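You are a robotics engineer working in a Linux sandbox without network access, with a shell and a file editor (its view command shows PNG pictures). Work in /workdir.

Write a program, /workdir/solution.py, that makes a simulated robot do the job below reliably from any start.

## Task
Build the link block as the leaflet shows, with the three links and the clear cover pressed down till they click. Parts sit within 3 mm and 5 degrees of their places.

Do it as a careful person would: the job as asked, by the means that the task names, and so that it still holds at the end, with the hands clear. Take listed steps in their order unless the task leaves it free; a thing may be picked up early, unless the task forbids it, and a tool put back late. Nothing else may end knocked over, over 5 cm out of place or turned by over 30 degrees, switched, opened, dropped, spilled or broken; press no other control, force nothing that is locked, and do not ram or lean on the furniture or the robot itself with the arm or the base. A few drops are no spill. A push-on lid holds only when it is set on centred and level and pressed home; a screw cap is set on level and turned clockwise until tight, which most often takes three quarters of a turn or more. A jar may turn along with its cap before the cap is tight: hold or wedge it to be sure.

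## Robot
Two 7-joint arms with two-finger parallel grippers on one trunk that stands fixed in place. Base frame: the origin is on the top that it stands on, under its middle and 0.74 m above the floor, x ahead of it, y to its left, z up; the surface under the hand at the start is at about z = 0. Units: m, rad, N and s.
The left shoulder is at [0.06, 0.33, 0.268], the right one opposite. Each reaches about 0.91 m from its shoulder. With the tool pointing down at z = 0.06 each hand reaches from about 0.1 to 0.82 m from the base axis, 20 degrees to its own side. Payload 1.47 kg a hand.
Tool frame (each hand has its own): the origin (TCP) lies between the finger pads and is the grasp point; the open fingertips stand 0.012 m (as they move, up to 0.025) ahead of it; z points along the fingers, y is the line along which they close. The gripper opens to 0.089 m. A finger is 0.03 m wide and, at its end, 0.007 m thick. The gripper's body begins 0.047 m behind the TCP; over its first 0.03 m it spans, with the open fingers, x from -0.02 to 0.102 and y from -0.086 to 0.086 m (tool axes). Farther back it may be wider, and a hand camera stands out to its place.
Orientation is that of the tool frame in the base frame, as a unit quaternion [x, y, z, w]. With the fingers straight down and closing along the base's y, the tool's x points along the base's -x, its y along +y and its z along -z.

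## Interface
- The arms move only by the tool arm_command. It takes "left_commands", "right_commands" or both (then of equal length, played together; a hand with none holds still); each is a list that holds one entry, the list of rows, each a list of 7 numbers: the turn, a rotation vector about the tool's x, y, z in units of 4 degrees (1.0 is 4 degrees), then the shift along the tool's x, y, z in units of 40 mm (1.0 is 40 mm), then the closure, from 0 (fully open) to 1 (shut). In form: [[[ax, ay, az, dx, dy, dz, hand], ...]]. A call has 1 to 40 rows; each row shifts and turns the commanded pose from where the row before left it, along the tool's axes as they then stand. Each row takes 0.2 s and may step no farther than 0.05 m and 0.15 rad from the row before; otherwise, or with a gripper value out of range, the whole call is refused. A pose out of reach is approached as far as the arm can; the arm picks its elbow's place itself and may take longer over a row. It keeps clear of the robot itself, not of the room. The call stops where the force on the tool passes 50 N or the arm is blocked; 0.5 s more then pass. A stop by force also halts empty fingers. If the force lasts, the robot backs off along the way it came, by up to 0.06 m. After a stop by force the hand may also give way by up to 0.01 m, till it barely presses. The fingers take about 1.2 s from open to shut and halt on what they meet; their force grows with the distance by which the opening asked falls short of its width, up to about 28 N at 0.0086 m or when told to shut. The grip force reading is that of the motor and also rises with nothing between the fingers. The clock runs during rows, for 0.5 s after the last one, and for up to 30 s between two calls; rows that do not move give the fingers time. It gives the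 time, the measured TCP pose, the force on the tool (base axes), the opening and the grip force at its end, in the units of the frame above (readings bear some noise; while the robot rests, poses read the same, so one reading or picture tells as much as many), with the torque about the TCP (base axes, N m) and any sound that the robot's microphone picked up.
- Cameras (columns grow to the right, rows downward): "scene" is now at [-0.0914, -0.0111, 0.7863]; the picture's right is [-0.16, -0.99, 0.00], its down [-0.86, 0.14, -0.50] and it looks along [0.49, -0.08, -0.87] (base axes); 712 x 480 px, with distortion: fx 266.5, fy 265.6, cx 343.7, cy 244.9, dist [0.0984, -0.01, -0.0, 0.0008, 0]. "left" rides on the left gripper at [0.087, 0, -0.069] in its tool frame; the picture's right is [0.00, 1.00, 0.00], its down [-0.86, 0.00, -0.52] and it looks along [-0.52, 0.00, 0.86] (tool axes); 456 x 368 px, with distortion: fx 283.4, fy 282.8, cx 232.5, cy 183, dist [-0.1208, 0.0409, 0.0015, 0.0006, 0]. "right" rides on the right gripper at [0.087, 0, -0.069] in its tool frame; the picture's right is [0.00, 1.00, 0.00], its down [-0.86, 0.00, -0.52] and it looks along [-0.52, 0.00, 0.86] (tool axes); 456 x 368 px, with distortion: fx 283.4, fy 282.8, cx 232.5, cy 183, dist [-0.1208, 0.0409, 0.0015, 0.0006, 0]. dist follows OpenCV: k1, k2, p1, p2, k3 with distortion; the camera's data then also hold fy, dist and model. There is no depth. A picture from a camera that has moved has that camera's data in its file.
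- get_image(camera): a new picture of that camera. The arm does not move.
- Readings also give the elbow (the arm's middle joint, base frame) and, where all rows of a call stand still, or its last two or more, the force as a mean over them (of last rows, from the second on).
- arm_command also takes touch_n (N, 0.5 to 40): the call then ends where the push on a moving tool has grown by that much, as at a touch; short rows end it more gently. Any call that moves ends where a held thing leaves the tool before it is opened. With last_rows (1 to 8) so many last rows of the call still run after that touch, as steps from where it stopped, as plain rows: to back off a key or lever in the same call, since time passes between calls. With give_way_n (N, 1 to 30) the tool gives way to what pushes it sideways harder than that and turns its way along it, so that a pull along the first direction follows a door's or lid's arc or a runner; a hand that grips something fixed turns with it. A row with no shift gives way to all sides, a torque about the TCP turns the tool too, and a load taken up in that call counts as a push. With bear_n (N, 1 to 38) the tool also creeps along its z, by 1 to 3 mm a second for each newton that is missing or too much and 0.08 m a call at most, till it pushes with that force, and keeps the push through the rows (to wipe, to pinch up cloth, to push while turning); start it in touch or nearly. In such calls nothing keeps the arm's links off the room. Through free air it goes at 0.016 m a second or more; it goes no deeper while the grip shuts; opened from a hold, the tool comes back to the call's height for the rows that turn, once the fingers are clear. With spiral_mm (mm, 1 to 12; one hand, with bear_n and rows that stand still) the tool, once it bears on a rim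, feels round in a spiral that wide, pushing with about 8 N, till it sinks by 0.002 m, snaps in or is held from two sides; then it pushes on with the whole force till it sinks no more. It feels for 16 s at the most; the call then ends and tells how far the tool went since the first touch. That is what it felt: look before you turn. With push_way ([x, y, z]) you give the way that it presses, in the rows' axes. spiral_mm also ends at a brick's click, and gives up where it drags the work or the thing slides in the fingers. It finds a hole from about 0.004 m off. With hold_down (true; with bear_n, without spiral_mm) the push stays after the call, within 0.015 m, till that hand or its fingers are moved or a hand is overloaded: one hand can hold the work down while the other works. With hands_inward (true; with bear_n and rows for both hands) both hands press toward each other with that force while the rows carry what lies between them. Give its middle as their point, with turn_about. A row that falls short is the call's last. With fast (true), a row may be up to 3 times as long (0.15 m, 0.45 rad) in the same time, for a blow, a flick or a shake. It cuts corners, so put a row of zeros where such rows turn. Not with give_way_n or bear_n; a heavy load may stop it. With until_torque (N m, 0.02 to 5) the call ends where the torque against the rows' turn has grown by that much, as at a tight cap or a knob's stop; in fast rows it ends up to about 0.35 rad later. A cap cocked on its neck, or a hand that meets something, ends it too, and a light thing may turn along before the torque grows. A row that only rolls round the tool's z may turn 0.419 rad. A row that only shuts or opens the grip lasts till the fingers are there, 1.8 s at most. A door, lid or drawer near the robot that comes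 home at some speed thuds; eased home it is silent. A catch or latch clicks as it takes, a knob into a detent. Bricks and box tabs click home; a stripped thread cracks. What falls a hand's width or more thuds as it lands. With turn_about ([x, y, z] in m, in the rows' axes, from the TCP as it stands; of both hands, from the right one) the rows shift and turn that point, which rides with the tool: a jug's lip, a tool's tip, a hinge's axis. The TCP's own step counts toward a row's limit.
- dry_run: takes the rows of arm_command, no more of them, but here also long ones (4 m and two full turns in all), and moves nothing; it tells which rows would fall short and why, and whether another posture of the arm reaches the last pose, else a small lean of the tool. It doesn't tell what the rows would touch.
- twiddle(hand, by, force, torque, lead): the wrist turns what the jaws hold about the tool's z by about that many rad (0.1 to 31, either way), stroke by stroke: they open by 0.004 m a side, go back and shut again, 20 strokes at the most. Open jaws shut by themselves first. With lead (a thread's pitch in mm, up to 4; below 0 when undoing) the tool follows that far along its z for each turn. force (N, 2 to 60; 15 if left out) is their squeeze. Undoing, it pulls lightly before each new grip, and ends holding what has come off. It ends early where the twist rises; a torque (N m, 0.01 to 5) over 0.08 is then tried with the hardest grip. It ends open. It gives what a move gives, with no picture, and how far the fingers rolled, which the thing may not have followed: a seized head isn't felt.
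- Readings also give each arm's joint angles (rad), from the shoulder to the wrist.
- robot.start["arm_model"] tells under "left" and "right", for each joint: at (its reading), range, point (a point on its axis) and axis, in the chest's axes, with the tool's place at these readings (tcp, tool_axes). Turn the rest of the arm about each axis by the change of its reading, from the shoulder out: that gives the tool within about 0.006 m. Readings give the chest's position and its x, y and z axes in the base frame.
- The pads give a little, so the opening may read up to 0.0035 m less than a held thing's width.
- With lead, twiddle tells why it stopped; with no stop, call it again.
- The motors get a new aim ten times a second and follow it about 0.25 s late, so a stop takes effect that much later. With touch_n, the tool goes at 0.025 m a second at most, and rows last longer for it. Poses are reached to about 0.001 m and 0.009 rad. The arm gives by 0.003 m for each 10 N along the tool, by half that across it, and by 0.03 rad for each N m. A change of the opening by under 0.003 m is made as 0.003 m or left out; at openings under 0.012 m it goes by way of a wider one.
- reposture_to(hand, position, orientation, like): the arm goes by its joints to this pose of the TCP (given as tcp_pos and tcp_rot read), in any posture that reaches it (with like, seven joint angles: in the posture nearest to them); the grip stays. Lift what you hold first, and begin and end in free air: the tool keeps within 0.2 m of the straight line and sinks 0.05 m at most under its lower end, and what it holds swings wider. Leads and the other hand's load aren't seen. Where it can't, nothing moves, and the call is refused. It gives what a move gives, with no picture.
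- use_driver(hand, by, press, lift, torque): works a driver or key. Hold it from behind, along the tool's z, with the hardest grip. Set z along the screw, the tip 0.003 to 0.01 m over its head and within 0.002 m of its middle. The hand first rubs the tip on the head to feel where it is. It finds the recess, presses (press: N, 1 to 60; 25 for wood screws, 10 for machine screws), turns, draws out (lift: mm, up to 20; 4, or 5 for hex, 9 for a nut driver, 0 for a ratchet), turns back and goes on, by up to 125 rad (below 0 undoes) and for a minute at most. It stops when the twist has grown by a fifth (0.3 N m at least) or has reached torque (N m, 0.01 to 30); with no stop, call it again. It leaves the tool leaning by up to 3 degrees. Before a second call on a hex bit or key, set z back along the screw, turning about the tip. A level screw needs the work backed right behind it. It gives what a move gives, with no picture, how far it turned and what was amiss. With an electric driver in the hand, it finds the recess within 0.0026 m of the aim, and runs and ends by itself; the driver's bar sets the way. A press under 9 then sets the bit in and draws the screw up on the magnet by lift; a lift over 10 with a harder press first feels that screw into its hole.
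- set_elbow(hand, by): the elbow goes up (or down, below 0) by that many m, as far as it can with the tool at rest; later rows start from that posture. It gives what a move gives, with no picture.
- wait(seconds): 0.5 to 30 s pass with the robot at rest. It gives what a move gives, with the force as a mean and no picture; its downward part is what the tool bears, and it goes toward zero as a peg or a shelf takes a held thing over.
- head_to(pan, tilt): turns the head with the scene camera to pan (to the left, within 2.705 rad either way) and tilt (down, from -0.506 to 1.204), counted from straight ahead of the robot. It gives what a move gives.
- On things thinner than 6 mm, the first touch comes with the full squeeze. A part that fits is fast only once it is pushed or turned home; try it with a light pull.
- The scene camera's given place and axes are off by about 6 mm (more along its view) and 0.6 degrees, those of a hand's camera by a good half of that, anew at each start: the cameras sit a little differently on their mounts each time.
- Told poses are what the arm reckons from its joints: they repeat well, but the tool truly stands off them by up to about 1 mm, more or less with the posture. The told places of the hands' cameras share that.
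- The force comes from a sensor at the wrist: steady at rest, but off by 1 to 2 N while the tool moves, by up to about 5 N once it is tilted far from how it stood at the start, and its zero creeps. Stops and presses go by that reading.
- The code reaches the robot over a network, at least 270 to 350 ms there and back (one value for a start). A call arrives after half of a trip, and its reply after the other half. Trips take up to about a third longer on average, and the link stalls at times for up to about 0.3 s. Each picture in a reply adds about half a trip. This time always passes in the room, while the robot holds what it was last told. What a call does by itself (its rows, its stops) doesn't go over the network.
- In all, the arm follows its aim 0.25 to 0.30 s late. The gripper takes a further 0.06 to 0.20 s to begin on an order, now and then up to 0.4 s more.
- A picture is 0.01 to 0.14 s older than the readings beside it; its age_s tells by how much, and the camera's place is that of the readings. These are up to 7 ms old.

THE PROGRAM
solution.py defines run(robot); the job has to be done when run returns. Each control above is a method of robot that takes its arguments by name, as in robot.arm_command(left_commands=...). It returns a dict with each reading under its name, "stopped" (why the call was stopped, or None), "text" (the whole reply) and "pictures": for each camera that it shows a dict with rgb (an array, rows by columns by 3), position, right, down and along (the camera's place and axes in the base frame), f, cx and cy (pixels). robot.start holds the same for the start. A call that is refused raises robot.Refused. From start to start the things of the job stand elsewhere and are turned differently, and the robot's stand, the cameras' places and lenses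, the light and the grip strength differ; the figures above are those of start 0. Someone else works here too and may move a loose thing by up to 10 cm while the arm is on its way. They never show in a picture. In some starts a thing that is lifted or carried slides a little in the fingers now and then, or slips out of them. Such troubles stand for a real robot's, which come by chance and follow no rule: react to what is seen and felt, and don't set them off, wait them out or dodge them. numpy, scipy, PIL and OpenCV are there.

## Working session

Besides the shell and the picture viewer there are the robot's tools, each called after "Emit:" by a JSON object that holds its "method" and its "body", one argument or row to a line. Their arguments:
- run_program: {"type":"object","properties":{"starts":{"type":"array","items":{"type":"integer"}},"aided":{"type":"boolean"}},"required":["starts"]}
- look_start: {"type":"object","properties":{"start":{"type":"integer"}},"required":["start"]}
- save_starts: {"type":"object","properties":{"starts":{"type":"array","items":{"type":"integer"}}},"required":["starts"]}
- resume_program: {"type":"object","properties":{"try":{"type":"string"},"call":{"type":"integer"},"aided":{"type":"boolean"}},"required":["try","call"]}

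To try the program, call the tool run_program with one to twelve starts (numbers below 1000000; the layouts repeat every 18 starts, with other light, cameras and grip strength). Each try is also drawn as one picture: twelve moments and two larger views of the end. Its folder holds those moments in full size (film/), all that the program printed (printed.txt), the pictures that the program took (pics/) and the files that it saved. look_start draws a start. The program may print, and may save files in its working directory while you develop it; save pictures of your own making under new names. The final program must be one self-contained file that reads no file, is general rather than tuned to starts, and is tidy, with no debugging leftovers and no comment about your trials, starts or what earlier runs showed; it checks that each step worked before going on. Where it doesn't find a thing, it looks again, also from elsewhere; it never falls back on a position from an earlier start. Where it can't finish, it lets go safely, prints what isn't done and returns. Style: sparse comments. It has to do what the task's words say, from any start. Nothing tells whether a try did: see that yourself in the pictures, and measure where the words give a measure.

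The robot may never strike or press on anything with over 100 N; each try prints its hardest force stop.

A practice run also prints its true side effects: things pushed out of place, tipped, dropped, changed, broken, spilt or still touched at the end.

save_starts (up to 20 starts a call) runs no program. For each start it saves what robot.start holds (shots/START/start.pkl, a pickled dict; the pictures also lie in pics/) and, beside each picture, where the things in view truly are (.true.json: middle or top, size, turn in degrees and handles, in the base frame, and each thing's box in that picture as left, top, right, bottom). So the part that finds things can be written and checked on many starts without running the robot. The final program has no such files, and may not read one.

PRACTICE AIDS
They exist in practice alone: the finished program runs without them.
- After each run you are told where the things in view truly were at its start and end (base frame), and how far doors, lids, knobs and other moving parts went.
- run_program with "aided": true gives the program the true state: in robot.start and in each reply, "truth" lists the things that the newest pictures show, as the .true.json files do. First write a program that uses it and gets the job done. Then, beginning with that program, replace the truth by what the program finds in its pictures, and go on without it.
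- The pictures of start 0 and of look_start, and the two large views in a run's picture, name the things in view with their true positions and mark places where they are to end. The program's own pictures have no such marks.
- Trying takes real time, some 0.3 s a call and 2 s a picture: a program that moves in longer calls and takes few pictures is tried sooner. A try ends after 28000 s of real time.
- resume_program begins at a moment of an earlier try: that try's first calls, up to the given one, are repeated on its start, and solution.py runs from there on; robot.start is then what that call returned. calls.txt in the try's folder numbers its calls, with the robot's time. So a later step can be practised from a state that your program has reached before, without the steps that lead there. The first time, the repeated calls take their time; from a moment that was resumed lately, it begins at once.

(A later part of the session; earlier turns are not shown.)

```bash
cd /workdir; sed -n 60,95p dev/p4_arm.py; sed -n 1,330p dev/p5_job.py
```

```text
    return [shift(*way * t) @ start @ spin(swing * t) @ turn("z", roll * t) for t in np.arange(1, count + 1) / count]


def polyline(poses, **options):
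    return [pose for a, b in zip(poses, poses[1:]) for pose in line(a, b, **options)]


def between(first, second):
    return np.linspace(first, second, max(6, int(abs(second - first).max() / 0.06)))


class Arm:
    """One arm: its kinematics, its readings and its plain moves."""

    def __init__(self, robot, name):
        self.robot, self.name = robot, name
        start = robot.start
        model = start["arm_model"][name]
        chest = shift(*start["chest position"])
        chest[:3, :3] = np.array(start["chest axes"]).T
        self.zero, self.limits = np.array(model["at"]), np.array(model["range"])
        self.limits[4] = self.limits[4].clip(-WRIST_ROLL, WRIST_ROLL)
        self.points = apply(chest, model["point"])
        self.axes = unit(np.array(model["axis"]) @ chest[:3, :3].T)
        self.twists = np.zeros((7, 4, 4))
        self.twists[:, :3, :3] = np.cross(np.eye(3), self.axes[:, None])
        self.twists[:, :3, 3] = np.cross(self.points, self.axes)
        self.rest = shift(*model["tcp"])
        self.rest[:3, :3] = Rotation.from_matrix(np.array(model["tool_axes"]).T).as_matrix()
        self.rest = chest @ self.rest
        self.foot = self.points[0, :2]
        self.side = math.copysign(1, self.foot[1])
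        self.camera_fix = np.eye(4)
        self.other = None
        self.held = self.grip = None
        self.misses = 0


# ---------------------------------------------------------------- grips

class Grip:
    """The tool's pose in a part's frame: the fingers come along way, close along across, and reach to the point."""

    def __init__(self, point, way, across, width, lean, offset, cost):
        frame = shift(*np.array(point) * MM)
        frame[:3, :3] = np.array([np.cross(across, way), across, way]).T
        corner = 0.015 if lean < 0 else -0.015
        self.width, self.opening = width * MM, (width + 16) * MM
        self.pose = (frame @ shift(corner * (1 - abs(lean) / 45) + offset * MM) @ turn("y", lean)
                     @ shift(-corner, 0, -fingertip(self.width)))
        self.tag = f"{'TSB'[int(way[2]) + 1]}{width:.0f}{'+' if sum(across) > 0 else '-'}" + (f"/{lean}" if lean else "") + (f"o{offset}" if offset else "")  # DEV
        self.from_top = way[2] < 0 and abs(lean) < 40
        self.cost = cost + abs(lean) / 25 + abs(offset) / 12 + 4 * (not self.from_top)


def grips(points, way, across, width, leans=(0, -15, 15, -30, 30), offsets=(0,), cost=0.0):
    """Grips with the camera on either side; those from the side also come from the opposite one."""
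    mirrors = [(1, 1, 1)] + [(-1, -1, 1)] * bool(points[0] or points[1] or not way[2])
    return [Grip(np.multiply(points, mirror), np.multiply(way, mirror), side * np.array(across), width, lean, offset, cost)
            for mirror in mirrors for side in (1, -1) for lean in leans for offset in offsets]


X, Y, Z = np.eye(3)
GRIPS = {
    TERMINAL: (grips((0, 0, 34), -Z, Y, 16.4, (0, -15, 15), (0, -7, 7))
               + grips((0, 0, 37.5), -Z, X, 12, (0, -15, 15), (0, -7, 7), 0.5)
               + grips((0, 0, 28), -Z, Y, 16.4, (-30, 30, -38, 38), (0, -6, 6, -12, 12))
               + grips((0, 0, 28), -Z, X, 14.1, (-30, 30, -38, 38), (0, -6, 6, -12, 12), 0.5)
               + grips((5, 0, 9), X, Y, 14) + grips((0, 5, 9), Y, X, 14)
               + grips((0, 0, 18), Z, X, 14) + grips((0, 0, 18), Z, Y, 14)),
    LINK: (grips((0, 0, 20), -Z, X, 14) + grips((5, 0, 10), X, Y, 62)
           + grips((5, 0, 37), X, Y, 44, cost=1) + grips((0, 0, 14), Z, X, 3)),
    BARRIER: grips((0, 0, 64), -Z, X, 4) + grips((1, 0, 30), X, Y, 68),
    COVER: (grips((0, 0, 92), -Z, X, 27.2, (0,)) + grips((0, 0, 92), -Z, Y, 27.2, (0,))
            + grips((0, 0, 88), -Z, X, 27.2, (-45, 45, -55, 55)) + grips((0, 0, 88), -Z, Y, 27.2, (-45, 45, -55, 55))
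            + grips((82, 0, 26), Z, X, 2.5, (-45, 45, -35, 35, -55, 55), cost=2))}

STEPS = ([(TERMINAL, flat(x * MM, y * MM, 0.012, 90)) for x, y in HOLES]
         + [(LINK, shift(x * MM, 0, 0.048)) for x in (-52, 0, 52)]
         + [(BARRIER, shift(x * MM, 0, 0.012)) for x in (-26, 26)] + [(COVER, shift(0, 0, 0.0085))])
RIM = {TERMINAL: 0.016, LINK: 0.014, BARRIER: 0.016, COVER: 0.0195}
CLICKING = LINK, COVER
STATIONS = ((0.26, 0.05, 0.33, 0, -12), (0.28, 0.3, 0.33, 0, -12), (0.3, 0.42, 0.3, -90, -10),
            (0.32, 0.05, 0.33, 180, -10), (0.32, 0.3, 0.33, 180, -10))
STANDOFF = 0.06


def cheapest(options, extra):
    """The (cost, item) that costs least once the slowly computed extra is added."""
    best = math.inf, None
    for cost, item in sorted(options, key=lambda option: option[0]):
        if cost >= best[0]:
            break
        best = min(best, (cost + extra(*item), item), key=lambda option: option[0])
    return best


def tightness(arm, poses, width, blocks):
    """A cost for how narrowly the hand passes along the poses; infinite if it does not."""
    if poses[0][2, 2] > -0.4:
        return math.inf
    spheres = carried([poses[0], *polyline(poses, step=0.015)], hand_spheres(width))
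    if clearance(spheres, blocks).min() < 0.0005 or arm.trunk_room(spheres).min() < 0:
        return math.inf
    return max(0.0, 1.5 - clearance(spheres, blocks, -1.0).min() / 0.005)


def pinched(grip, part, tool, kind):
    """The part's pose in the tool's frame once the pads have centred it and laid it flat between them."""
    error = inverse(grip.pose) @ inverse(part) @ tool
    twist = rotvec(error) * (1 if kind is COVER else Y)
    return inverse(grip.pose @ shift(*error[:3, 3] * (1, 0, 1)) @ spin(twist))


# ---------------------------------------------------------------- the job

class Job:
    def __init__(self, robot):
        self.arms = left, right = Arm(robot, "left"), Arm(robot, "right")
        left.other, right.other = right, left
        self.pillars = [Thing(PILLAR, shift(*arm.foot)) for arm in self.arms]
        self.furniture, self.loose, self.fitted = [], [], []
        self.base = None
        self.calibrated = False
        self.surveys = 0
        self.failures = {}

    def things(self, but=None):
        fitted = [Thing(kind, self.base.pose @ seat) for kind, seat in self.fitted]
        things = [*self.pillars, *self.furniture, self.base, *fitted, *self.loose]
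        return [thing for thing in things if thing and thing is not but]

    def blocks(self, but=None):
        if not self.base:
            return np.array([box((450, 800), (-450, 300), (0, 270)).planes, box((0, 800), 800, (0, 130)).planes])
        return np.array([thing.block for thing in self.things(but) if thing.kind is not PILLAR])

    def holder(self):
        return next((arm for arm in self.arms if arm.held), None)

    # Getting about

    def visit(self, arm, poses):
        """Goes to the first of the poses that can be reached; tells whether there was one."""
        for pose in poses:
            try:
                arm.travel(pose, self.blocks())
                return True
            except NoWay:
                pass
        return False

    def park(self, arm):
        if np.linalg.norm(arm.pose[:3, 3] - arm.parking) > 0.03:
            yaws = heading(-arm.pose[:3, 0]), 0, arm.side * 90, 180
            self.visit(arm, [pointing_down(arm.parking, yaw) for yaw in yaws])

    def withdraw(self, arm):
        """Takes the hand straight up, or else straight back, until it and its load are clear of everything."""
        blocks = self.blocks()
        for way, distance in itertools.product((raised, backed), (0, 0.025, 0.05, 0.08, 0.12)):
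            poses = line(arm.aim, way(arm.aim, distance))
            trace = arm.trace(arm.joints, poses)
            if trace is not None and arm.passable(trace[-1], blocks):
                if distance:
                    arm.follow(poses)
                return

    def look_around(self, arm, point, height, first_yaw, count=3):
        views = []
        way = 90 if math.cos(math.radians(first_yaw + 90)) > 0 else -90
        for index in range(4):
            pose = pointing_down((*point[:2], height), first_yaw + way * index) @ shift(-0.01 if index % 2 else 0.02)
            if len(views) < count and self.visit(arm, [pose, raised(pose, 0.05)]):
                views.append(arm.look())
        return views

    # Seeing

    def survey(self):
        """Looks over the whole table with both hands and finds everything that is not yet fitted."""
        views = []
        dx, dy, dyaw = ((0, 0, 0), (-0.02, 0.06, 35), (0.01, -0.06, -35))[self.surveys % 3]
        self.surveys += 1
        for arm in self.arms:
            self.park(arm.other)
            for x, y, z, yaw, lean in STATIONS:
                y += dy + 0.1 * (arm.side < 0 and y > 0.1)
                if self.visit(arm, [pointing_down((x + dx, arm.side * y, z), arm.side * (yaw + dyaw), lean)]):
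                    views.append(arm.look())
        if len(views) < 3:
            raise Trouble("the hands cannot get to look at the table")
        self.find_base(views)
        self.loose = []
        for kind in RESTS:
            seats = [seat for other, seat in STEPS[len(self.fitted):] if other is kind]
            count = len(seats) - any(arm.held.kind is kind for arm in self.arms if arm.held)
            if count > 0:
                hints = [self.base.pose @ seats[0]] if kind is STEPS[len(self.fitted)][0] else []
                known = [thing for thing in self.things() if thing.kind is not COVER]
                self.loose += find(kind, views, known, count, hints)
        note('survey', [(t.kind.name[0], round(t.score, 2), (t.middle * 1000).round().tolist(), round(angle_between(t.pose[:3, 2], UP))) for t in self.loose])  # DEV

    def find_base(self, views):
        leaflet = find_large(LEAFLET, views, self.pillars, 1)
        boards = find_large(BOARD, views, self.pillars + leaflet, 2)
        starts = [pose for _, pose in guesses(BASE, views, self.pillars + leaflet, 4)]
        note('large', [(t.kind.name, round(float(t.score), 2)) for t in leaflet + boards])  # DEV
        if not leaflet or not starts:
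            raise Trouble("the leaflet or the base is not to be seen")
        self.furniture = leaflet + boards
        if not self.calibrated:
            self.base = Thing(BASE, starts[0])
            self.calibrate(views)
        last = self.base.pose
        starts = [pose if pose[:3, 0] @ last[:3, 0] > 0 else pose @ turn("z", 180) for pose in starts]
        self.base.pose = self.fit_base([last, *starts], views, self.pillars + leaflet)
        refine(boards, views, (5, 5, 0, 0, 0, 2), (6, 3, 2, 1.5), self.things())

    def fit_base(self, starts, views, others):
        score, pose = best_fit(assembly(self.fitted), starts, views, (4, 4, 0, 0, 0, 2), others,
                               lambda *fit: support(*fit, both_ways=True))
        note('  base', delta(self.base.pose, pose), round(score, 2))  # DEV
        if score < 0.38:
            raise Trouble("the base does not show clearly")
        return pose

    def calibrate(self, views):
        """Finds from the base how each hand's camera sits on its mount, and which side bears the label."""
        close = []
        things = [self.base] + [thing for thing in self.furniture if thing.kind is BOARD]
        others = [thing for thing in self.things() if thing not in things]
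        freedom = dict(spread=(10, 10, 0, 0, 0, 3), others=others, lens=(4, 4, 8, 0.5, 0.5, 0.5))
        for arm in self.arms[::-1]:
            arm.camera_fix = np.eye(4)
            own = [view for view in views if view.arm is arm]
            if len(own) < 2:
                raise Trouble(f"the {arm.name} hand cannot get to look at the table")
            refine(things, own, reaches=(10, 6, 3), **freedom)
            self.park(arm.other)
            near = self.look_around(arm, self.base.middle, 0.13, heading(self.base.pose[:3, 1]))
            refine(things, own + near, reaches=(6, 3, 2, 1.5), **freedom)
            note('calibrated', arm.name, fixstr(arm.camera_fix), len(near), near and support(self.base, near))  # DEV
            if len(near) < 2 or support(self.base, near) < 0.5:
                raise Trouble("the base does not show clearly")
            close += near
        contrast = label_contrast(self.base, close + views)
        note('label', contrast)  # DEV
        if contrast < 0:
            self.base.pose = self.base.pose @ turn("z", 180)
        self.calibrated = True

    def check_base(self, arm, view):
        """Measures the base anew from close by; its row of like parts is also tried one step on."""
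        last = self.base.pose
        held = [Thing(arm.held.kind, arm.pose @ arm.held.pose)] if arm.held else []
        starts = around(last, 0.006) + [last @ shift(x) for x in (-0.052, 0.052)]
        pose = self.fit_base(starts, [view], self.pillars + self.loose + held)
        if gap(last, pose)[0] > 0.012:
            raise Trouble("the base is not where it was")
        self.base.pose = pose

    def check_part(self, part, views):
        spread = (3, 3, 2, 2, 2, 4) if len(views) > 2 else (3, 3, 0, 0, 0, 8)
        score, pose = best_fit(part.kind, around(part.pose, 0.004), views, spread, self.things(part))
        note('  part', delta(part.pose, pose), round(score, 2))  # DEV
        if score < 0.9 * SURE[part.kind]:
            raise Trouble(f"the {part.kind.name} is not where it was")
        part.pose = pose

    def in_seat(self, part, seat):
        error = inverse(self.base.pose @ seat) @ part.pose
        return (np.linalg.norm(apply(error, part.kind.middle) - part.kind.middle) < 0.003
                and angle_between(error[:3, 2], UP) < 6 and abs(wrap(heading(error[:3, 0]), 180)) < 10)

    def strays(self):
        """The loose parts on the base that can be taken off it."""
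        return [part for part in self.loose
                if (abs(apply(inverse(self.base.pose), part.middle)[:2]) < BASE.high[:2]).all()
                and self.choose([part], None)]

    # Choosing

    def seat_way(self, arm, grip, kind, seat):
        """The cost of bringing a part so gripped to its seat, and the better way round to do it."""
        if not grip.from_top:
            return math.inf, None
        blocks, options = self.blocks(), []
        for angle in (0, 180):
            place = seat @ turn("z", angle)
            tool = self.base.pose @ place @ grip.pose
            path = [raised(tool, self.hover(place)), tool]
            twist = 0.002 * gap(arm.pose, tool)[1]
            options.append((twist + tightness(arm, path, grip.width + 0.003, blocks), (path, place)))
        cost, choice = cheapest(options, lambda path, place: arm.effort(path, blocks, grip.width))
        return cost, choice and choice[1]

    def hover(self, seat):
        """How far over its seat a part hangs clear of all that is fitted."""
        tops = [place[2, 3] + kind.high[2] for kind, place in self.fitted]
        return max([0.05, *tops]) + SAG + 0.015 - seat[2, 3]

    def choose(self, parts, seat):
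        """The arm, part and grip that serve best for the seat, or with no seat for setting it down."""
        options, onward = [], {}
        for part in parts:
            blocks = self.blocks(part)
            for arm, grip in itertools.product(self.arms, GRIPS[part.kind]):
                tool = part.pose @ grip.pose
                path = [backed(tool, STANDOFF), tool]
                cost = (grip.cost + tightness(arm, path, grip.opening, blocks) + 2 * self.failures.get((arm, grip), 0)
                        + 8 * max(0.0, -arm.side * tool[1, 3] - 0.03) + 0.5 * np.linalg.norm(tool[:2, 3] - arm.foot))
                options.append((cost, (arm, part, grip, path, blocks)))

        def extra(arm, part, grip, path, blocks):
            cost = arm.effort(path + [raised(path[-1], 0.045)], blocks, grip.opening)
            if cost < math.inf and (arm, grip) not in onward:
                if seat is None or part.kind is COVER and not grip.from_top:
                    onward[arm, grip] = self.resting_way(arm, Thing(part.kind, inverse(grip.pose)), grip)[0]
                else:
                    onward[arm, grip] = min(4.0, self.seat_way(arm, grip, part.kind, seat)[0]) * grip.from_top
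            return cost + onward.get((arm, grip), 0)

        cost, choice = cheapest(options, extra)
        if not choice:
            return None
        note('choose', choice[1].kind.name, choice[0].name, 'cost %.2f' % cost, 'grip', choice[2].tag, (choice[1].middle * 1000).round())  # DEV
        return choice[:3]

    def make_room(self, kind):
        """Moves away the nearest loose part that may be in the fingers' way."""
        wanted = [part for part in self.loose if part.kind is kind]
        rooms = [(clearance(carried([part.pose], kind.filling), np.array([other.block]), -1.0)[0], index)
                 for part in wanted for index, other in enumerate(self.loose) if other.kind is not kind]
        for room, index in sorted(rooms):
            other = self.loose[index]
            choice = self.choose([other], None) if room < 0.05 else None
            if choice:
                self.take(*choice)
                return self.set_down(choice[0])
        raise Trouble(f"no {kind.name} is seen that can be taken")

    # Handling

    def take(self, arm, part, grip):
        self.park(arm.other)
        self.failures[arm, grip] = self.failures.get((arm, grip), 0) + 1
        views = self.look_around(arm, part.middle, 0.2, 0) if part.kind is COVER else []
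        if views:
            self.check_part(part, views)
        tool = part.pose @ grip.pose
        arm.set_width(grip.opening)
        arm.travel(backed(tool, STANDOFF), self.blocks(), [tool, raised(tool, 0.045)])
        self.check_part(part, views + [arm.look()])
        self.close_on(arm, part, grip)
        self.loose.remove(part)
        arm.move(raised(arm.aim, 0.045))
        self.withdraw(arm)
        arm.check_hold()
        self.failures[arm, grip] -= 1

    def close_on(self, arm, part, grip):
        tool = part.pose @ grip.pose
        arm.move(backed(tool, 0.035))
        if arm.feel(7, tool):
            arm.move(backed(arm.aim, 0.04))
```

```bash
cd /workdir; sed -n 330,620p dev/p5_job.py
```

```text
            arm.move(backed(arm.aim, 0.04))
            raise Trouble(f"a finger met something beside the {part.kind.name}")
        arm.set_width(0.0)
        note('  grip', 'w %.1f' % (arm.width * 1000), delta(tool, arm.pose, tool), arm.force)  # DEV
        if not -0.0018 < arm.width - grip.width < 0.0022:
            arm.set_width(grip.opening)
            arm.move(backed(arm.aim, 0.04))
            raise Trouble(f"the fingers did not close right on the {part.kind.name}")
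        arm.held, arm.grip, arm.misses = Thing(part.kind, pinched(grip, part.pose, arm.pose, part.kind)), grip, 0

    def let_go(self, arm, room):
        """Opens the fingers and returns the part that they held."""
        part = Thing(arm.held.kind, arm.pose @ arm.held.pose)
        arm.held = None
        arm.set_width(min(arm.grip.width + room, FULL_WIDTH))
        return part

    def hand_over(self, giver, seat):
        """Passes the part to the other hand, which takes it from its top; tells whether there was a way."""
        taker, kind = giver.other, giver.held.kind
        hand = np.vstack([hand_spheres(giver.width), hand_spheres(giver.width + 0.012)])
        options = []
        for grip in GRIPS[kind]:
            relative = giver.held.pose @ grip.pose
            spheres = carried([relative, backed(relative, 0.03)], hand_spheres(grip.opening))
            if grip.from_top and grip.cost < 1 and sphere_gap(spheres, hand).min() > 0.004:
                cost = grip.cost + self.seat_way(taker, grip, kind, seat)[0]
                options += [(cost + extra, (grip, meeting)) for extra, meeting in meetings(giver, relative)]
        blocks = self.blocks()

        def effort(grip, meeting):
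            tool = meeting @ giver.held.pose @ grip.pose
            cost = giver.effort([meeting, backed(meeting, STANDOFF)], blocks, giver.width, False)
            if cost < math.inf:
                cost += taker.effort([backed(tool, STANDOFF), tool], blocks, grip.opening, False)
            return cost

        for _ in range(6):
            cost, choice = cheapest(options, effort)
            if not choice:
                break
            options = [option for option in options if option[1] is not choice]
            grip, meeting = choice
            note('meeting', 'cost %.2f' % cost, 'grip', grip.tag, meeting[:3, 3] * 1000, meeting[:3, 2].round(2).tolist())  # DEV
            try:
                giver.travel(meeting, blocks, [backed(meeting, STANDOFF)])
                giver.check_hold()
                part = Thing(kind, giver.pose @ giver.held.pose)
                tool = part.pose @ grip.pose
                taker.set_width(grip.opening)
                taker.travel(backed(tool, STANDOFF), blocks, [tool])
            except NoWay:
                self.park(taker)
                continue
            slid = [shift(*way * distance) @ part.pose for way in (-UP, giver.pose[:3, 2]) for distance in (0, 0.004, 0.008)]
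            score, pose = best_fit(kind, slid[1:], [taker.look()], (1.5, 1.5, 1.5, 1, 1, 1), ())
            note('  offered', delta(part.pose, pose, tool), round(score, 2))  # DEV
            self.close_on(taker, Thing(kind, pose), grip)
            self.let_go(giver, 0.012)
            giver.move(backed(giver.aim, STANDOFF))
            return True
        return False

    def resting_way(self, arm, held, grip):
        """The cost of setting the part on a free spot, upright if it can be, and the tool's pose there."""
        kind, blocks = held.kind, self.blocks()
        spots = [(*board.pose[:2, 3], 0.018) for board in self.furniture if board.kind is BOARD and kind is COVER]
        spots += [(x, y, 0.0) for x in np.arange(0.22, 0.46, 0.055) for y in np.arange(-0.35, 0.41, 0.05)]
        tilts = [turn("x", 0), turn("x", 90), turn("x", -90)] if kind is COVER else [
            turn("x", 0), turn("y", 90), turn("y", -90), turn("x", 90), turn("x", -90), turn("x", 180)]
        for rank, tilt in enumerate(tilts):
            rest = tilt @ shift(*-kind.middle)
            rest = raised(rest, -apply(rest, kind.corners)[:, 2].min())
            if (rest @ inverse(held.pose))[2, 2] > -0.5:
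                continue
            options = []
            for spot, yaw in itertools.product(spots, range(0, 360, 45)):
                pose = flat(*spot, yaw) @ rest
                if clearance(carried([raised(pose, 0.016)], kind.filling), blocks)[0] > 0.0135:
                    tool = pose @ inverse(held.pose)
                    cost = 3 * abs(spot[1] - 0.6 * arm.foot[1]) + 3 * abs(spot[0] - 0.32) + (kind is COVER and not spot[2])
                    options.append((cost, ([raised(tool, 0.04), tool, backed(tool, STANDOFF)],)))

            def effort(path):
                cost = tightness(arm, path, grip.opening, blocks)
                return cost if cost == math.inf else cost + arm.effort(path, blocks, grip.opening)

            cost, choice = cheapest(options, effort)
            if choice:
                return cost + 3 * bool(rank), choice[0][1]
        return math.inf, None

    def set_down(self, arm):
        self.park(arm.other)
        tool = self.resting_way(arm, arm.held, arm.grip)[1]
        if tool is None:
            raise Trouble(f"there is no free spot for the {arm.held.kind.name}")
        note('set down', arm.name, tool[:3, 3] * 1000, tool[:3, 2].round(2).tolist())  # DEV
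        arm.travel(raised(tool, 0.04), self.blocks(), [tool, backed(tool, STANDOFF)])
        arm.feel(5, raised(tool, -0.006))
        arm.check_hold()
        note('  touch %.1f' % (1000 * (arm.pose[2, 3] - tool[2, 3])))  # DEV
        part = self.let_go(arm, 0.016)
        part.pose = tool @ inverse(arm.pose) @ part.pose
        self.loose.append(part)
        arm.move(backed(arm.aim, STANDOFF))

    def clicked(self):
        return any("snap" in arm.heard for arm in self.arms)

    def insert(self, arm, seat):
        """Brings the held part to its seat, presses it home and lets go; tells whether it went in."""
        kind = arm.held.kind
        rim, hover, push = RIM[kind], self.hover(seat), 22 if kind in CLICKING else 14
        if kind in CLICKING and HOOK(55, 56): push = 7  # DEV

        def height():
            return (arm.pose @ arm.held.pose)[2, 3] - seat[2, 3]

        def tool(over):
            return raised(self.base.pose @ seat @ inverse(arm.held.pose), over)

        def on_rim():
            return height() > rim - 0.005 and not self.clicked()

        arm.misses += 1
        self.park(arm.other)
        arm.travel(tool(hover), self.blocks(), [tool(0)])
        arm.check_hold()
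        self.check_base(arm, arm.look())
        arm.move(tool(hover - 0.004))
        if not arm.feel(6, tool(rim + 0.006)):
            note('  above', delta(tool(rim + 0.006), arm.pose))  # DEV
            arm.feel(10, tool(rim + 0.003), tool(-0.004))
        arm.check_hold()
        note('  touch %.1f' % (1000 * height()), delta(tool(0), arm.pose), arm.force)  # DEV
        if height() < rim + 0.012 and (kind in CLICKING or height() > 0.002):
            arm.press(push)
            note('  press %.1f' % (1000 * height()), arm.force, arm.heard)  # DEV
            if on_rim():
                arm.press(10, 1, spiral_mm=4)
                note('  spiral %.1f' % (1000 * height()), delta(tool(0), arm.pose))  # DEV
                arm.press(push)
                note('  press %.1f' % (1000 * height()), arm.force, arm.heard)  # DEV
        if on_rim():
            arm.move(raised(arm.pose, hover - height()))
            return False
        self.let_go(arm, 0.016 if kind is COVER else 0.008)
        above = raised(arm.pose, 0.05)
        arm.move(above, above @ shift(y=0.025))
        return True

    def check_seated(self, arm, kind, seat):
        view = arm.look()
        self.check_base(arm, view)
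        starts = [raised(self.base.pose @ seat, height) for height in (0, 0.005, 0.01)]
        score, pose = best_fit(kind, starts, [view], (0.3, 0.3, 2, 0, 0, 4 * (kind is TERMINAL)), self.things())
        note('  seated', delta(starts[0], pose, self.base.pose), round(score, 2))  # DEV
        if score < SURE[kind] or not self.in_seat(Thing(kind, pose), seat):
            raise Trouble(f"the {kind.name} is not seen in its seat")

    def press_home(self, arm, kind, seat):
        """Presses on the part's top with the fingertips until it clicks."""
        self.check_base(arm, arm.look())
        part = Thing(kind, self.base.pose @ seat)
        tools = [part.pose @ grip.pose for grip in grips((0, 0, kind.high[2] / MM), -Z, X, 0, (0,))]
        tool = min(tools, key=lambda pose: gap(arm.pose, pose)[1])
        arm.set_width(0.0)
        arm.travel(raised(tool, 0.02), np.array([*self.blocks(), part.block]), [tool])
        if arm.feel(8, raised(tool, -0.006)):
            note('  fingertips', delta(tool, arm.pose))  # DEV
            for newtons in (26, 36):
                if not self.clicked():
                    arm.press(newtons, 8)
                    note('  press', delta(tool, arm.pose), arm.force, arm.heard)  # DEV
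        arm.move(raised(arm.pose, 0.05))
        if not self.clicked():
            raise Trouble(f"the {kind.name} did not click")

    def advance(self, kind, seat):
        """Takes the next step toward filling the seat; tells whether it is filled."""
        arm = self.holder()
        if arm:
            wanted = arm.held.kind is kind and arm.misses < 3 and not self.strays()
            place = self.seat_way(arm, arm.grip, kind, seat)[1] if wanted else None
            if place is None:
                if not wanted or kind is COVER or not self.hand_over(arm, seat):
                    self.set_down(arm)
                return False
            if not self.insert(arm, place):
                return False
            if kind not in CLICKING:
                self.check_seated(arm, kind, seat)
            elif not self.clicked():
                self.press_home(arm, kind, seat)
            return True
        for part in self.loose:
            if part.kind is kind and kind not in CLICKING and self.in_seat(part, seat):
                self.loose.remove(part)
                return True
        parts = self.strays() or [part for part in self.loose if part.kind is kind]
        choice = self.choose(parts, seat if all(part.kind is kind for part in parts) else None)
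        if choice:
            self.take(*choice)
        else:
            self.make_room(kind)
        return False

    def recover(self):
        for arm in self.arms:
            arm.aim = arm.pose
            with contextlib.suppress(Trouble):
                if arm.held:
                    arm.set_width(0.0)
                    arm.check_hold()
            with contextlib.suppress(Trouble):
                self.withdraw(arm)
        for arm in self.arms:
            with contextlib.suppress(Trouble):
                self.park(arm)

    def fit(self, kind, seat):
        """Gets one part of a kind into the seat, whatever state things are in."""
        doubt, troubles = not self.calibrated, 0
        for arm in self.arms:
            arm.heard = ""
        for _ in range(30):
            try:
                if doubt:
                    self.survey()
                    doubt = False
                if self.advance(kind, seat):
                    return True
            except Trouble as trouble:
                print(f"{kind.name}: {trouble}")
                note('TROUBLE', trouble)  # DEV
                self.recover()
                if kind in CLICKING and self.clicked() and not self.holder():
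                    return True
                troubles += 1
                doubt = doubt or troubles % 3 == 0 or not isinstance(trouble, NoWay)
                if troubles > 7:
                    break
        return False

    def put_away(self, arm):
        """Leaves what the hand still holds on a free spot, or else on whatever is under it."""
        with contextlib.suppress(Trouble):
            self.set_down(arm)
        if arm.held:
            arm.feel(5, raised(arm.pose, -arm.pose[2, 3]))
            self.let_go(arm, 0.016)
            arm.move(backed(arm.aim, STANDOFF))

    def run(self):
        for arm in self.arms:
            with contextlib.suppress(Trouble):
                arm.move(raised(arm.aim, max(0.01, 0.33 - arm.aim[2, 3])))
        for kind, seat in STEPS:
            if not self.fit(kind, seat):
                break
            self.fitted.append((kind, seat))
        for arm in self.arms:
            with contextlib.suppress(Trouble):
                if arm.held:
                    self.put_away(arm)
                self.park(arm)
        missing = [kind.name for kind, _ in STEPS[len(self.fitted):]]
        print("Not fitted: " + ", ".join(missing) if missing else "The link block is built.")


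def meetings(giver, relative):
    """Poses of the giver's tool in mid air, with costs, such that the other tool comes from its own side."""
    along = unit(Z - relative[:3, 2])
    up = -(Z + relative[:3, 2])
    up = unit(up if np.linalg.norm(up) > 0.1 else np.cross(Y, along))
    frame = np.eye(4)
    frame[:3, :3] = np.array([along, np.cross(up, along), up]).T
    return [(abs(yaw) / 60 + abs(roll) / 90 + 10 * (0.36 - x),
             flat(x, 0, 0.3, yaw - 90 * giver.side) @ turn("x", roll) @ inverse(frame))
            for x in (0.36, 0.3) for yaw in (0, -30, 30, -60, 60) for roll in (0, -30, 30, -60, 60, -90, 90)]


def run(robot):
    robot = Logged(robot)  # DEV
    Job(robot).run()
```

```bash
cd /workdir; cat dev/fake.py dev/t2.sh dev/build.sh dev/ed.py dev/rp.py
```

```text
import os,sys,json,glob,time,pickle
os.makedirs('/workdir/tmp/fake',exist_ok=True); os.chdir('/workdir/tmp/fake')
exec(compile(open('/workdir/solution.py').read(),'/workdir/solution.py','exec'))
KINDS={'link block base':BASE,'black parts board':BOARD,'large fork terminal':TERMINAL,'copper link':LINK,'blue barrier':BARRIER,'clear cover':COVER,'link block leaflet':LEAFLET}
def layout(s):
    if os.path.exists('/workdir/dev/layouts.pkl'): return pickle.load(open('/workdir/dev/layouts.pkl','rb'))[s]
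def make():
    out={}
    for s in range(18):
        T=[]
        for f in sorted(glob.glob(f'/workdir/shots/{s}/pics/*.true.json')):
            j=json.load(open(f)); T+=j if isinstance(j,list) else j.get('things',j)
        for f in glob.glob('/workdir/runs/007*/data.pkl')+glob.glob('/workdir/runs/013*/data.pkl'):
            if int(f.split('start')[1].split('/')[0])%18==s: T+=pickle.load(open(f,'rb'))['truth']
        U=[]
        for t in T:
            if 'centre' in t and not any(t['name']==u['name'] and np.linalg.norm(np.subtract(t['centre'],u['centre']))<0.005 for u in U): U.append(t)
        out[s]=U
    pickle.dump(out,open('/workdir/dev/layouts.pkl','wb'))
def things_of(s,rng=None):
    out=[]
    for t in layout(s):
        if t['name'] not in KINDS: continue
        k=KINDS[t['name']]; tilt=t.get('tilt',0); yaw=t['yaw']
        if rng is not None and k in (TERMINAL,) : yaw=rng.uniform(0,360)
        R=np.eye(4) if tilt<10 else turn('y',tilt) if k is LINK else turn('x',tilt)
        out.append(Thing(k,flat(*t['centre'],yaw)@R@shift(*-k.middle)))
    return out
class Fake:
    class Refused(Exception): pass
    def __init__(s,n):
        s.start=pickle.load(open(f'/workdir/shots/{n}/start.pkl','rb')); s.t=0; s.grip=0
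        s.A={h:Arm(s,h) for h in('left','right')}; s.swings=0; s.bad=[]
        for a in s.A.values(): a.pose=a.aim=a.chain(a.joints)[0][0]
        s.start.update(s.reply())
    def reply(s):
        r=dict(stopped=None,text='',time_s=s.t)
        for h,a in s.A.items():
            P=a.chain(a.joints)[0][0]
            r.update({h+'_tcp_pos':P[:3,3].tolist(),h+'_tcp_rot':Rotation.from_matrix(P[:3,:3]).as_quat().tolist(),h+'_joint angles':a.joints.tolist(),h+'_gripper_width':a.width,h+'_ft_force':[0,0,0],h+'_ft_torque':[0,0,0]})
        return r
    def arm_command(s,left_commands=None,right_commands=None,**kw):
        a=s.A['left' if left_commands else 'right']
        for row in (left_commands or right_commands)[0]:
            assert np.linalg.norm(row[3:6])*0.04<=0.05 and np.radians(np.linalg.norm(row[:3])*4)<=0.15
            a.aim=a.aim@shift(*np.array(row[3:6])*0.04)@spin(np.radians(np.array(row[:3])*4))
            j,ok=a.solve(a.aim,a.joints,8); a.joints=j[0]
            if not ok[0] or a.slack(a.joints)<0: s.bad.append((_STATE['n'],a.name,a.joints.round(2).tolist()))
            a.width=s.grip if row[6]==1 else FULL_WIDTH*(1-row[6]); s.t+=0.2
        s.t+=0.9
        r=s.reply()
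        if 'bear_n' in kw: r['heard']='snap'
        return r
    def reposture_to(s,hand,position,orientation,like):
        a=s.A[hand]; a.aim=shift(*position); a.aim[:3,:3]=Rotation.from_quat(orientation).as_matrix()
        s.t+=2+abs(a.joints-like).max(); a.joints=a.solve(a.aim,like,8)[0][0]; s.swings+=1
        return s.reply()
class FakeJob(Job):
    def survey(s):
        if s.base: return
        s.calibrated=True
        s.base=[t for t in s.T if t.kind is BASE][0]; s.furniture=[t for t in s.T if t.kind in(BOARD,LEAFLET)]; s.loose=[t for t in s.T if t.kind in RESTS]
        for arm in s.arms[::-1]:
            s.park(arm.other); n=len(s.look_around(arm,s.base.middle,0.13,heading(s.base.pose[:3,1])))
            if n<3: print('   few base views',arm.name,n)
    def check_part(s,*a): pass
    check_base=check_seated=check_part
    def close_on(s,arm,part,grip):
        s.fake.grip=grip.width; s.used.append(f'{part.kind.name[0]}{arm.name[0].upper()}:{grip.tag}'); Job.close_on(s,arm,part,grip)
    def fit(s,kind,seat):
        if not any(t.kind is kind for t in s.loose) and s.base: s.used.append('-'); return True
        return Job.fit(s,kind,seat)
Arm.look=lambda s:1
def refine(*a,**k): pass
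def support(*a,**k): return (1,1)
def quality(*a,**k): return 1
def best_fit(kind,starts,*a): return 1,starts[2]
def go(n,seed=None):
    global _NOTES
    _NOTES=open(f'notes{n}.txt','w'); _STATE['n']=0
    f=Fake(n); j=FakeJob(Logged(f)); j.fake=f; j.T=things_of(n,None if seed is None else np.random.default_rng(seed+n)); j.used=[]
    t=time.time(); j.run()
    print(n,'cpu %.0f sim %.0f swings %d'%(time.time()-t,f.t,f.swings),' '.join(j.used),f.bad[:2],flush=True)
if __name__=='__main__':
    if not os.path.exists('/workdir/dev/layouts.pkl'): make()
    ns=eval(sys.argv[2]) if len(sys.argv)>2 else range(18)
    for n in list(ns)[int(sys.argv[1])::2]: go(n,int(sys.argv[3]) if len(sys.argv)>3 else None)
export OMP_NUM_THREADS=1; f=$1; shift; python $f 0 "$@" > /tmp/o0 2>&1 & python $f 1 "$@" > /tmp/o1 2>&1; wait; cat /tmp/o0 /tmp/o1
# usage: sh dev/build.sh [final]
cd /workdir/dev
if [ "$1" = final ]; then cat p1_geom.py p2_vision.py p3_find.py p4_arm.py p5_job.py | grep -v '# DEV' > ../solution.py
else cat p1_geom.py p0_dev.py p2_vision.py p3_find.py p4_arm.py p5_job.py > ../solution.py; fi
python -m py_compile ../solution.py && wc -l ../solution.py
def edit(path, pairs):
    path='/workdir/dev/'+path; s=open(path).read()
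    for a,b in pairs:
        assert s.count(a)==1,(path,a,s.count(a))
        s=s.replace(a,b)
    open(path,'w').write(s)
# replay helper: calls(run) -> list of (n,name,kw,reply); view(run,n)
import os,sys,pickle,glob,time
sys.path.insert(0,'/workdir/dev')
from mont import mont
exec(compile(open('/workdir/solution.py').read(),'/workdir/solution.py','exec'))
def note(*a): print(*a)
def calls(run):
    f=open(glob.glob(f'/workdir/runs/{run}*/replies.pkl')[0],'rb'); out=[]
    while True:
        try: out.append(pickle.load(f))
        except (EOFError,pickle.UnpicklingError): return out
class R0:
    def __init__(s,start): s.start=start
class Replay:
    def __init__(s,run):
        s.C=calls(run); s.dir=glob.glob(f'/workdir/runs/{run}*/')[0]; s.fix={}
        for l in open(s.dir+'notes.txt'):
            if 'calibrated' in l:
                t=[float(x) for x in l.split('[')[1].split(']')[0].split()]; r=eval('['+l.split('[')[2].split(']')[0]+']')
                s.fix[l.split()[2]]=shift(*np.array(t)*MM)@spin(np.radians(r))
        s.A={h:Arm(R0(s.C[0][2]),h) for h in('left','right')}; s.A['left'].other,s.A['right'].other=s.A['right'],s.A['left']
        for h,a in s.A.items(): a.camera_fix=s.fix.get(h,np.eye(4))
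    def at(s,n):
        r=next(c[2] for c in s.C[n::-1] if isinstance(c[2],dict) and 'left_tcp_pos' in c[2])
        for a in s.A.values(): a.read(r)
    def view(s,n):
        s.at(n); h=s.C[n][1]['camera']; p=s.C[n][2]['pictures'][h]; v=View(p,s.A[h]); v.raw=p['rgb']; return v
def draw(v,things,z=2,crop=None):
    im=cv2.resize(v.raw[...,::-1],None,fx=z,fy=z,interpolation=cv2.INTER_CUBIC)
    for t in things:
        p,r,o,s=v.edges(t,bodies_near(t,things),2)
        if not len(p): continue
        h=(s*np.exp(-.5*(o/.8)**2)).max(1)
        for (x,y),g in zip(v.project(p),h):
            cv2.circle(im,(int((x+.5)*z*8-4),int((y+.5)*z*8-4)),7,(255,255,0) if g>.4 else (255,0,255),-1,cv2.LINE_AA,3)
    if crop is not None:
        x0,x1,y0,y1=crop; im=im[y0*z:y1*z,x0*z:x1*z]
    return im[::-1,::-1].copy()
if __name__=='__main__':
    R=Replay(sys.argv[1]); ims=[]
    crop=eval(sys.argv[5]) if len(sys.argv)>5 else None
    for n in eval(sys.argv[2]):
        if n>=len(R.C) or R.C[n][0]!='get_image': continue
        im=draw(R.view(n),[],2,crop); cv2.putText(im,f"{n} {R.C[n][1]['camera']}",(3,24),0,0.9,(0,255,255),2); ims.append(im)
    mont(ims,'/workdir/tmp/v.png',int(sys.argv[3]),float(sys.argv[4])/2)
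```

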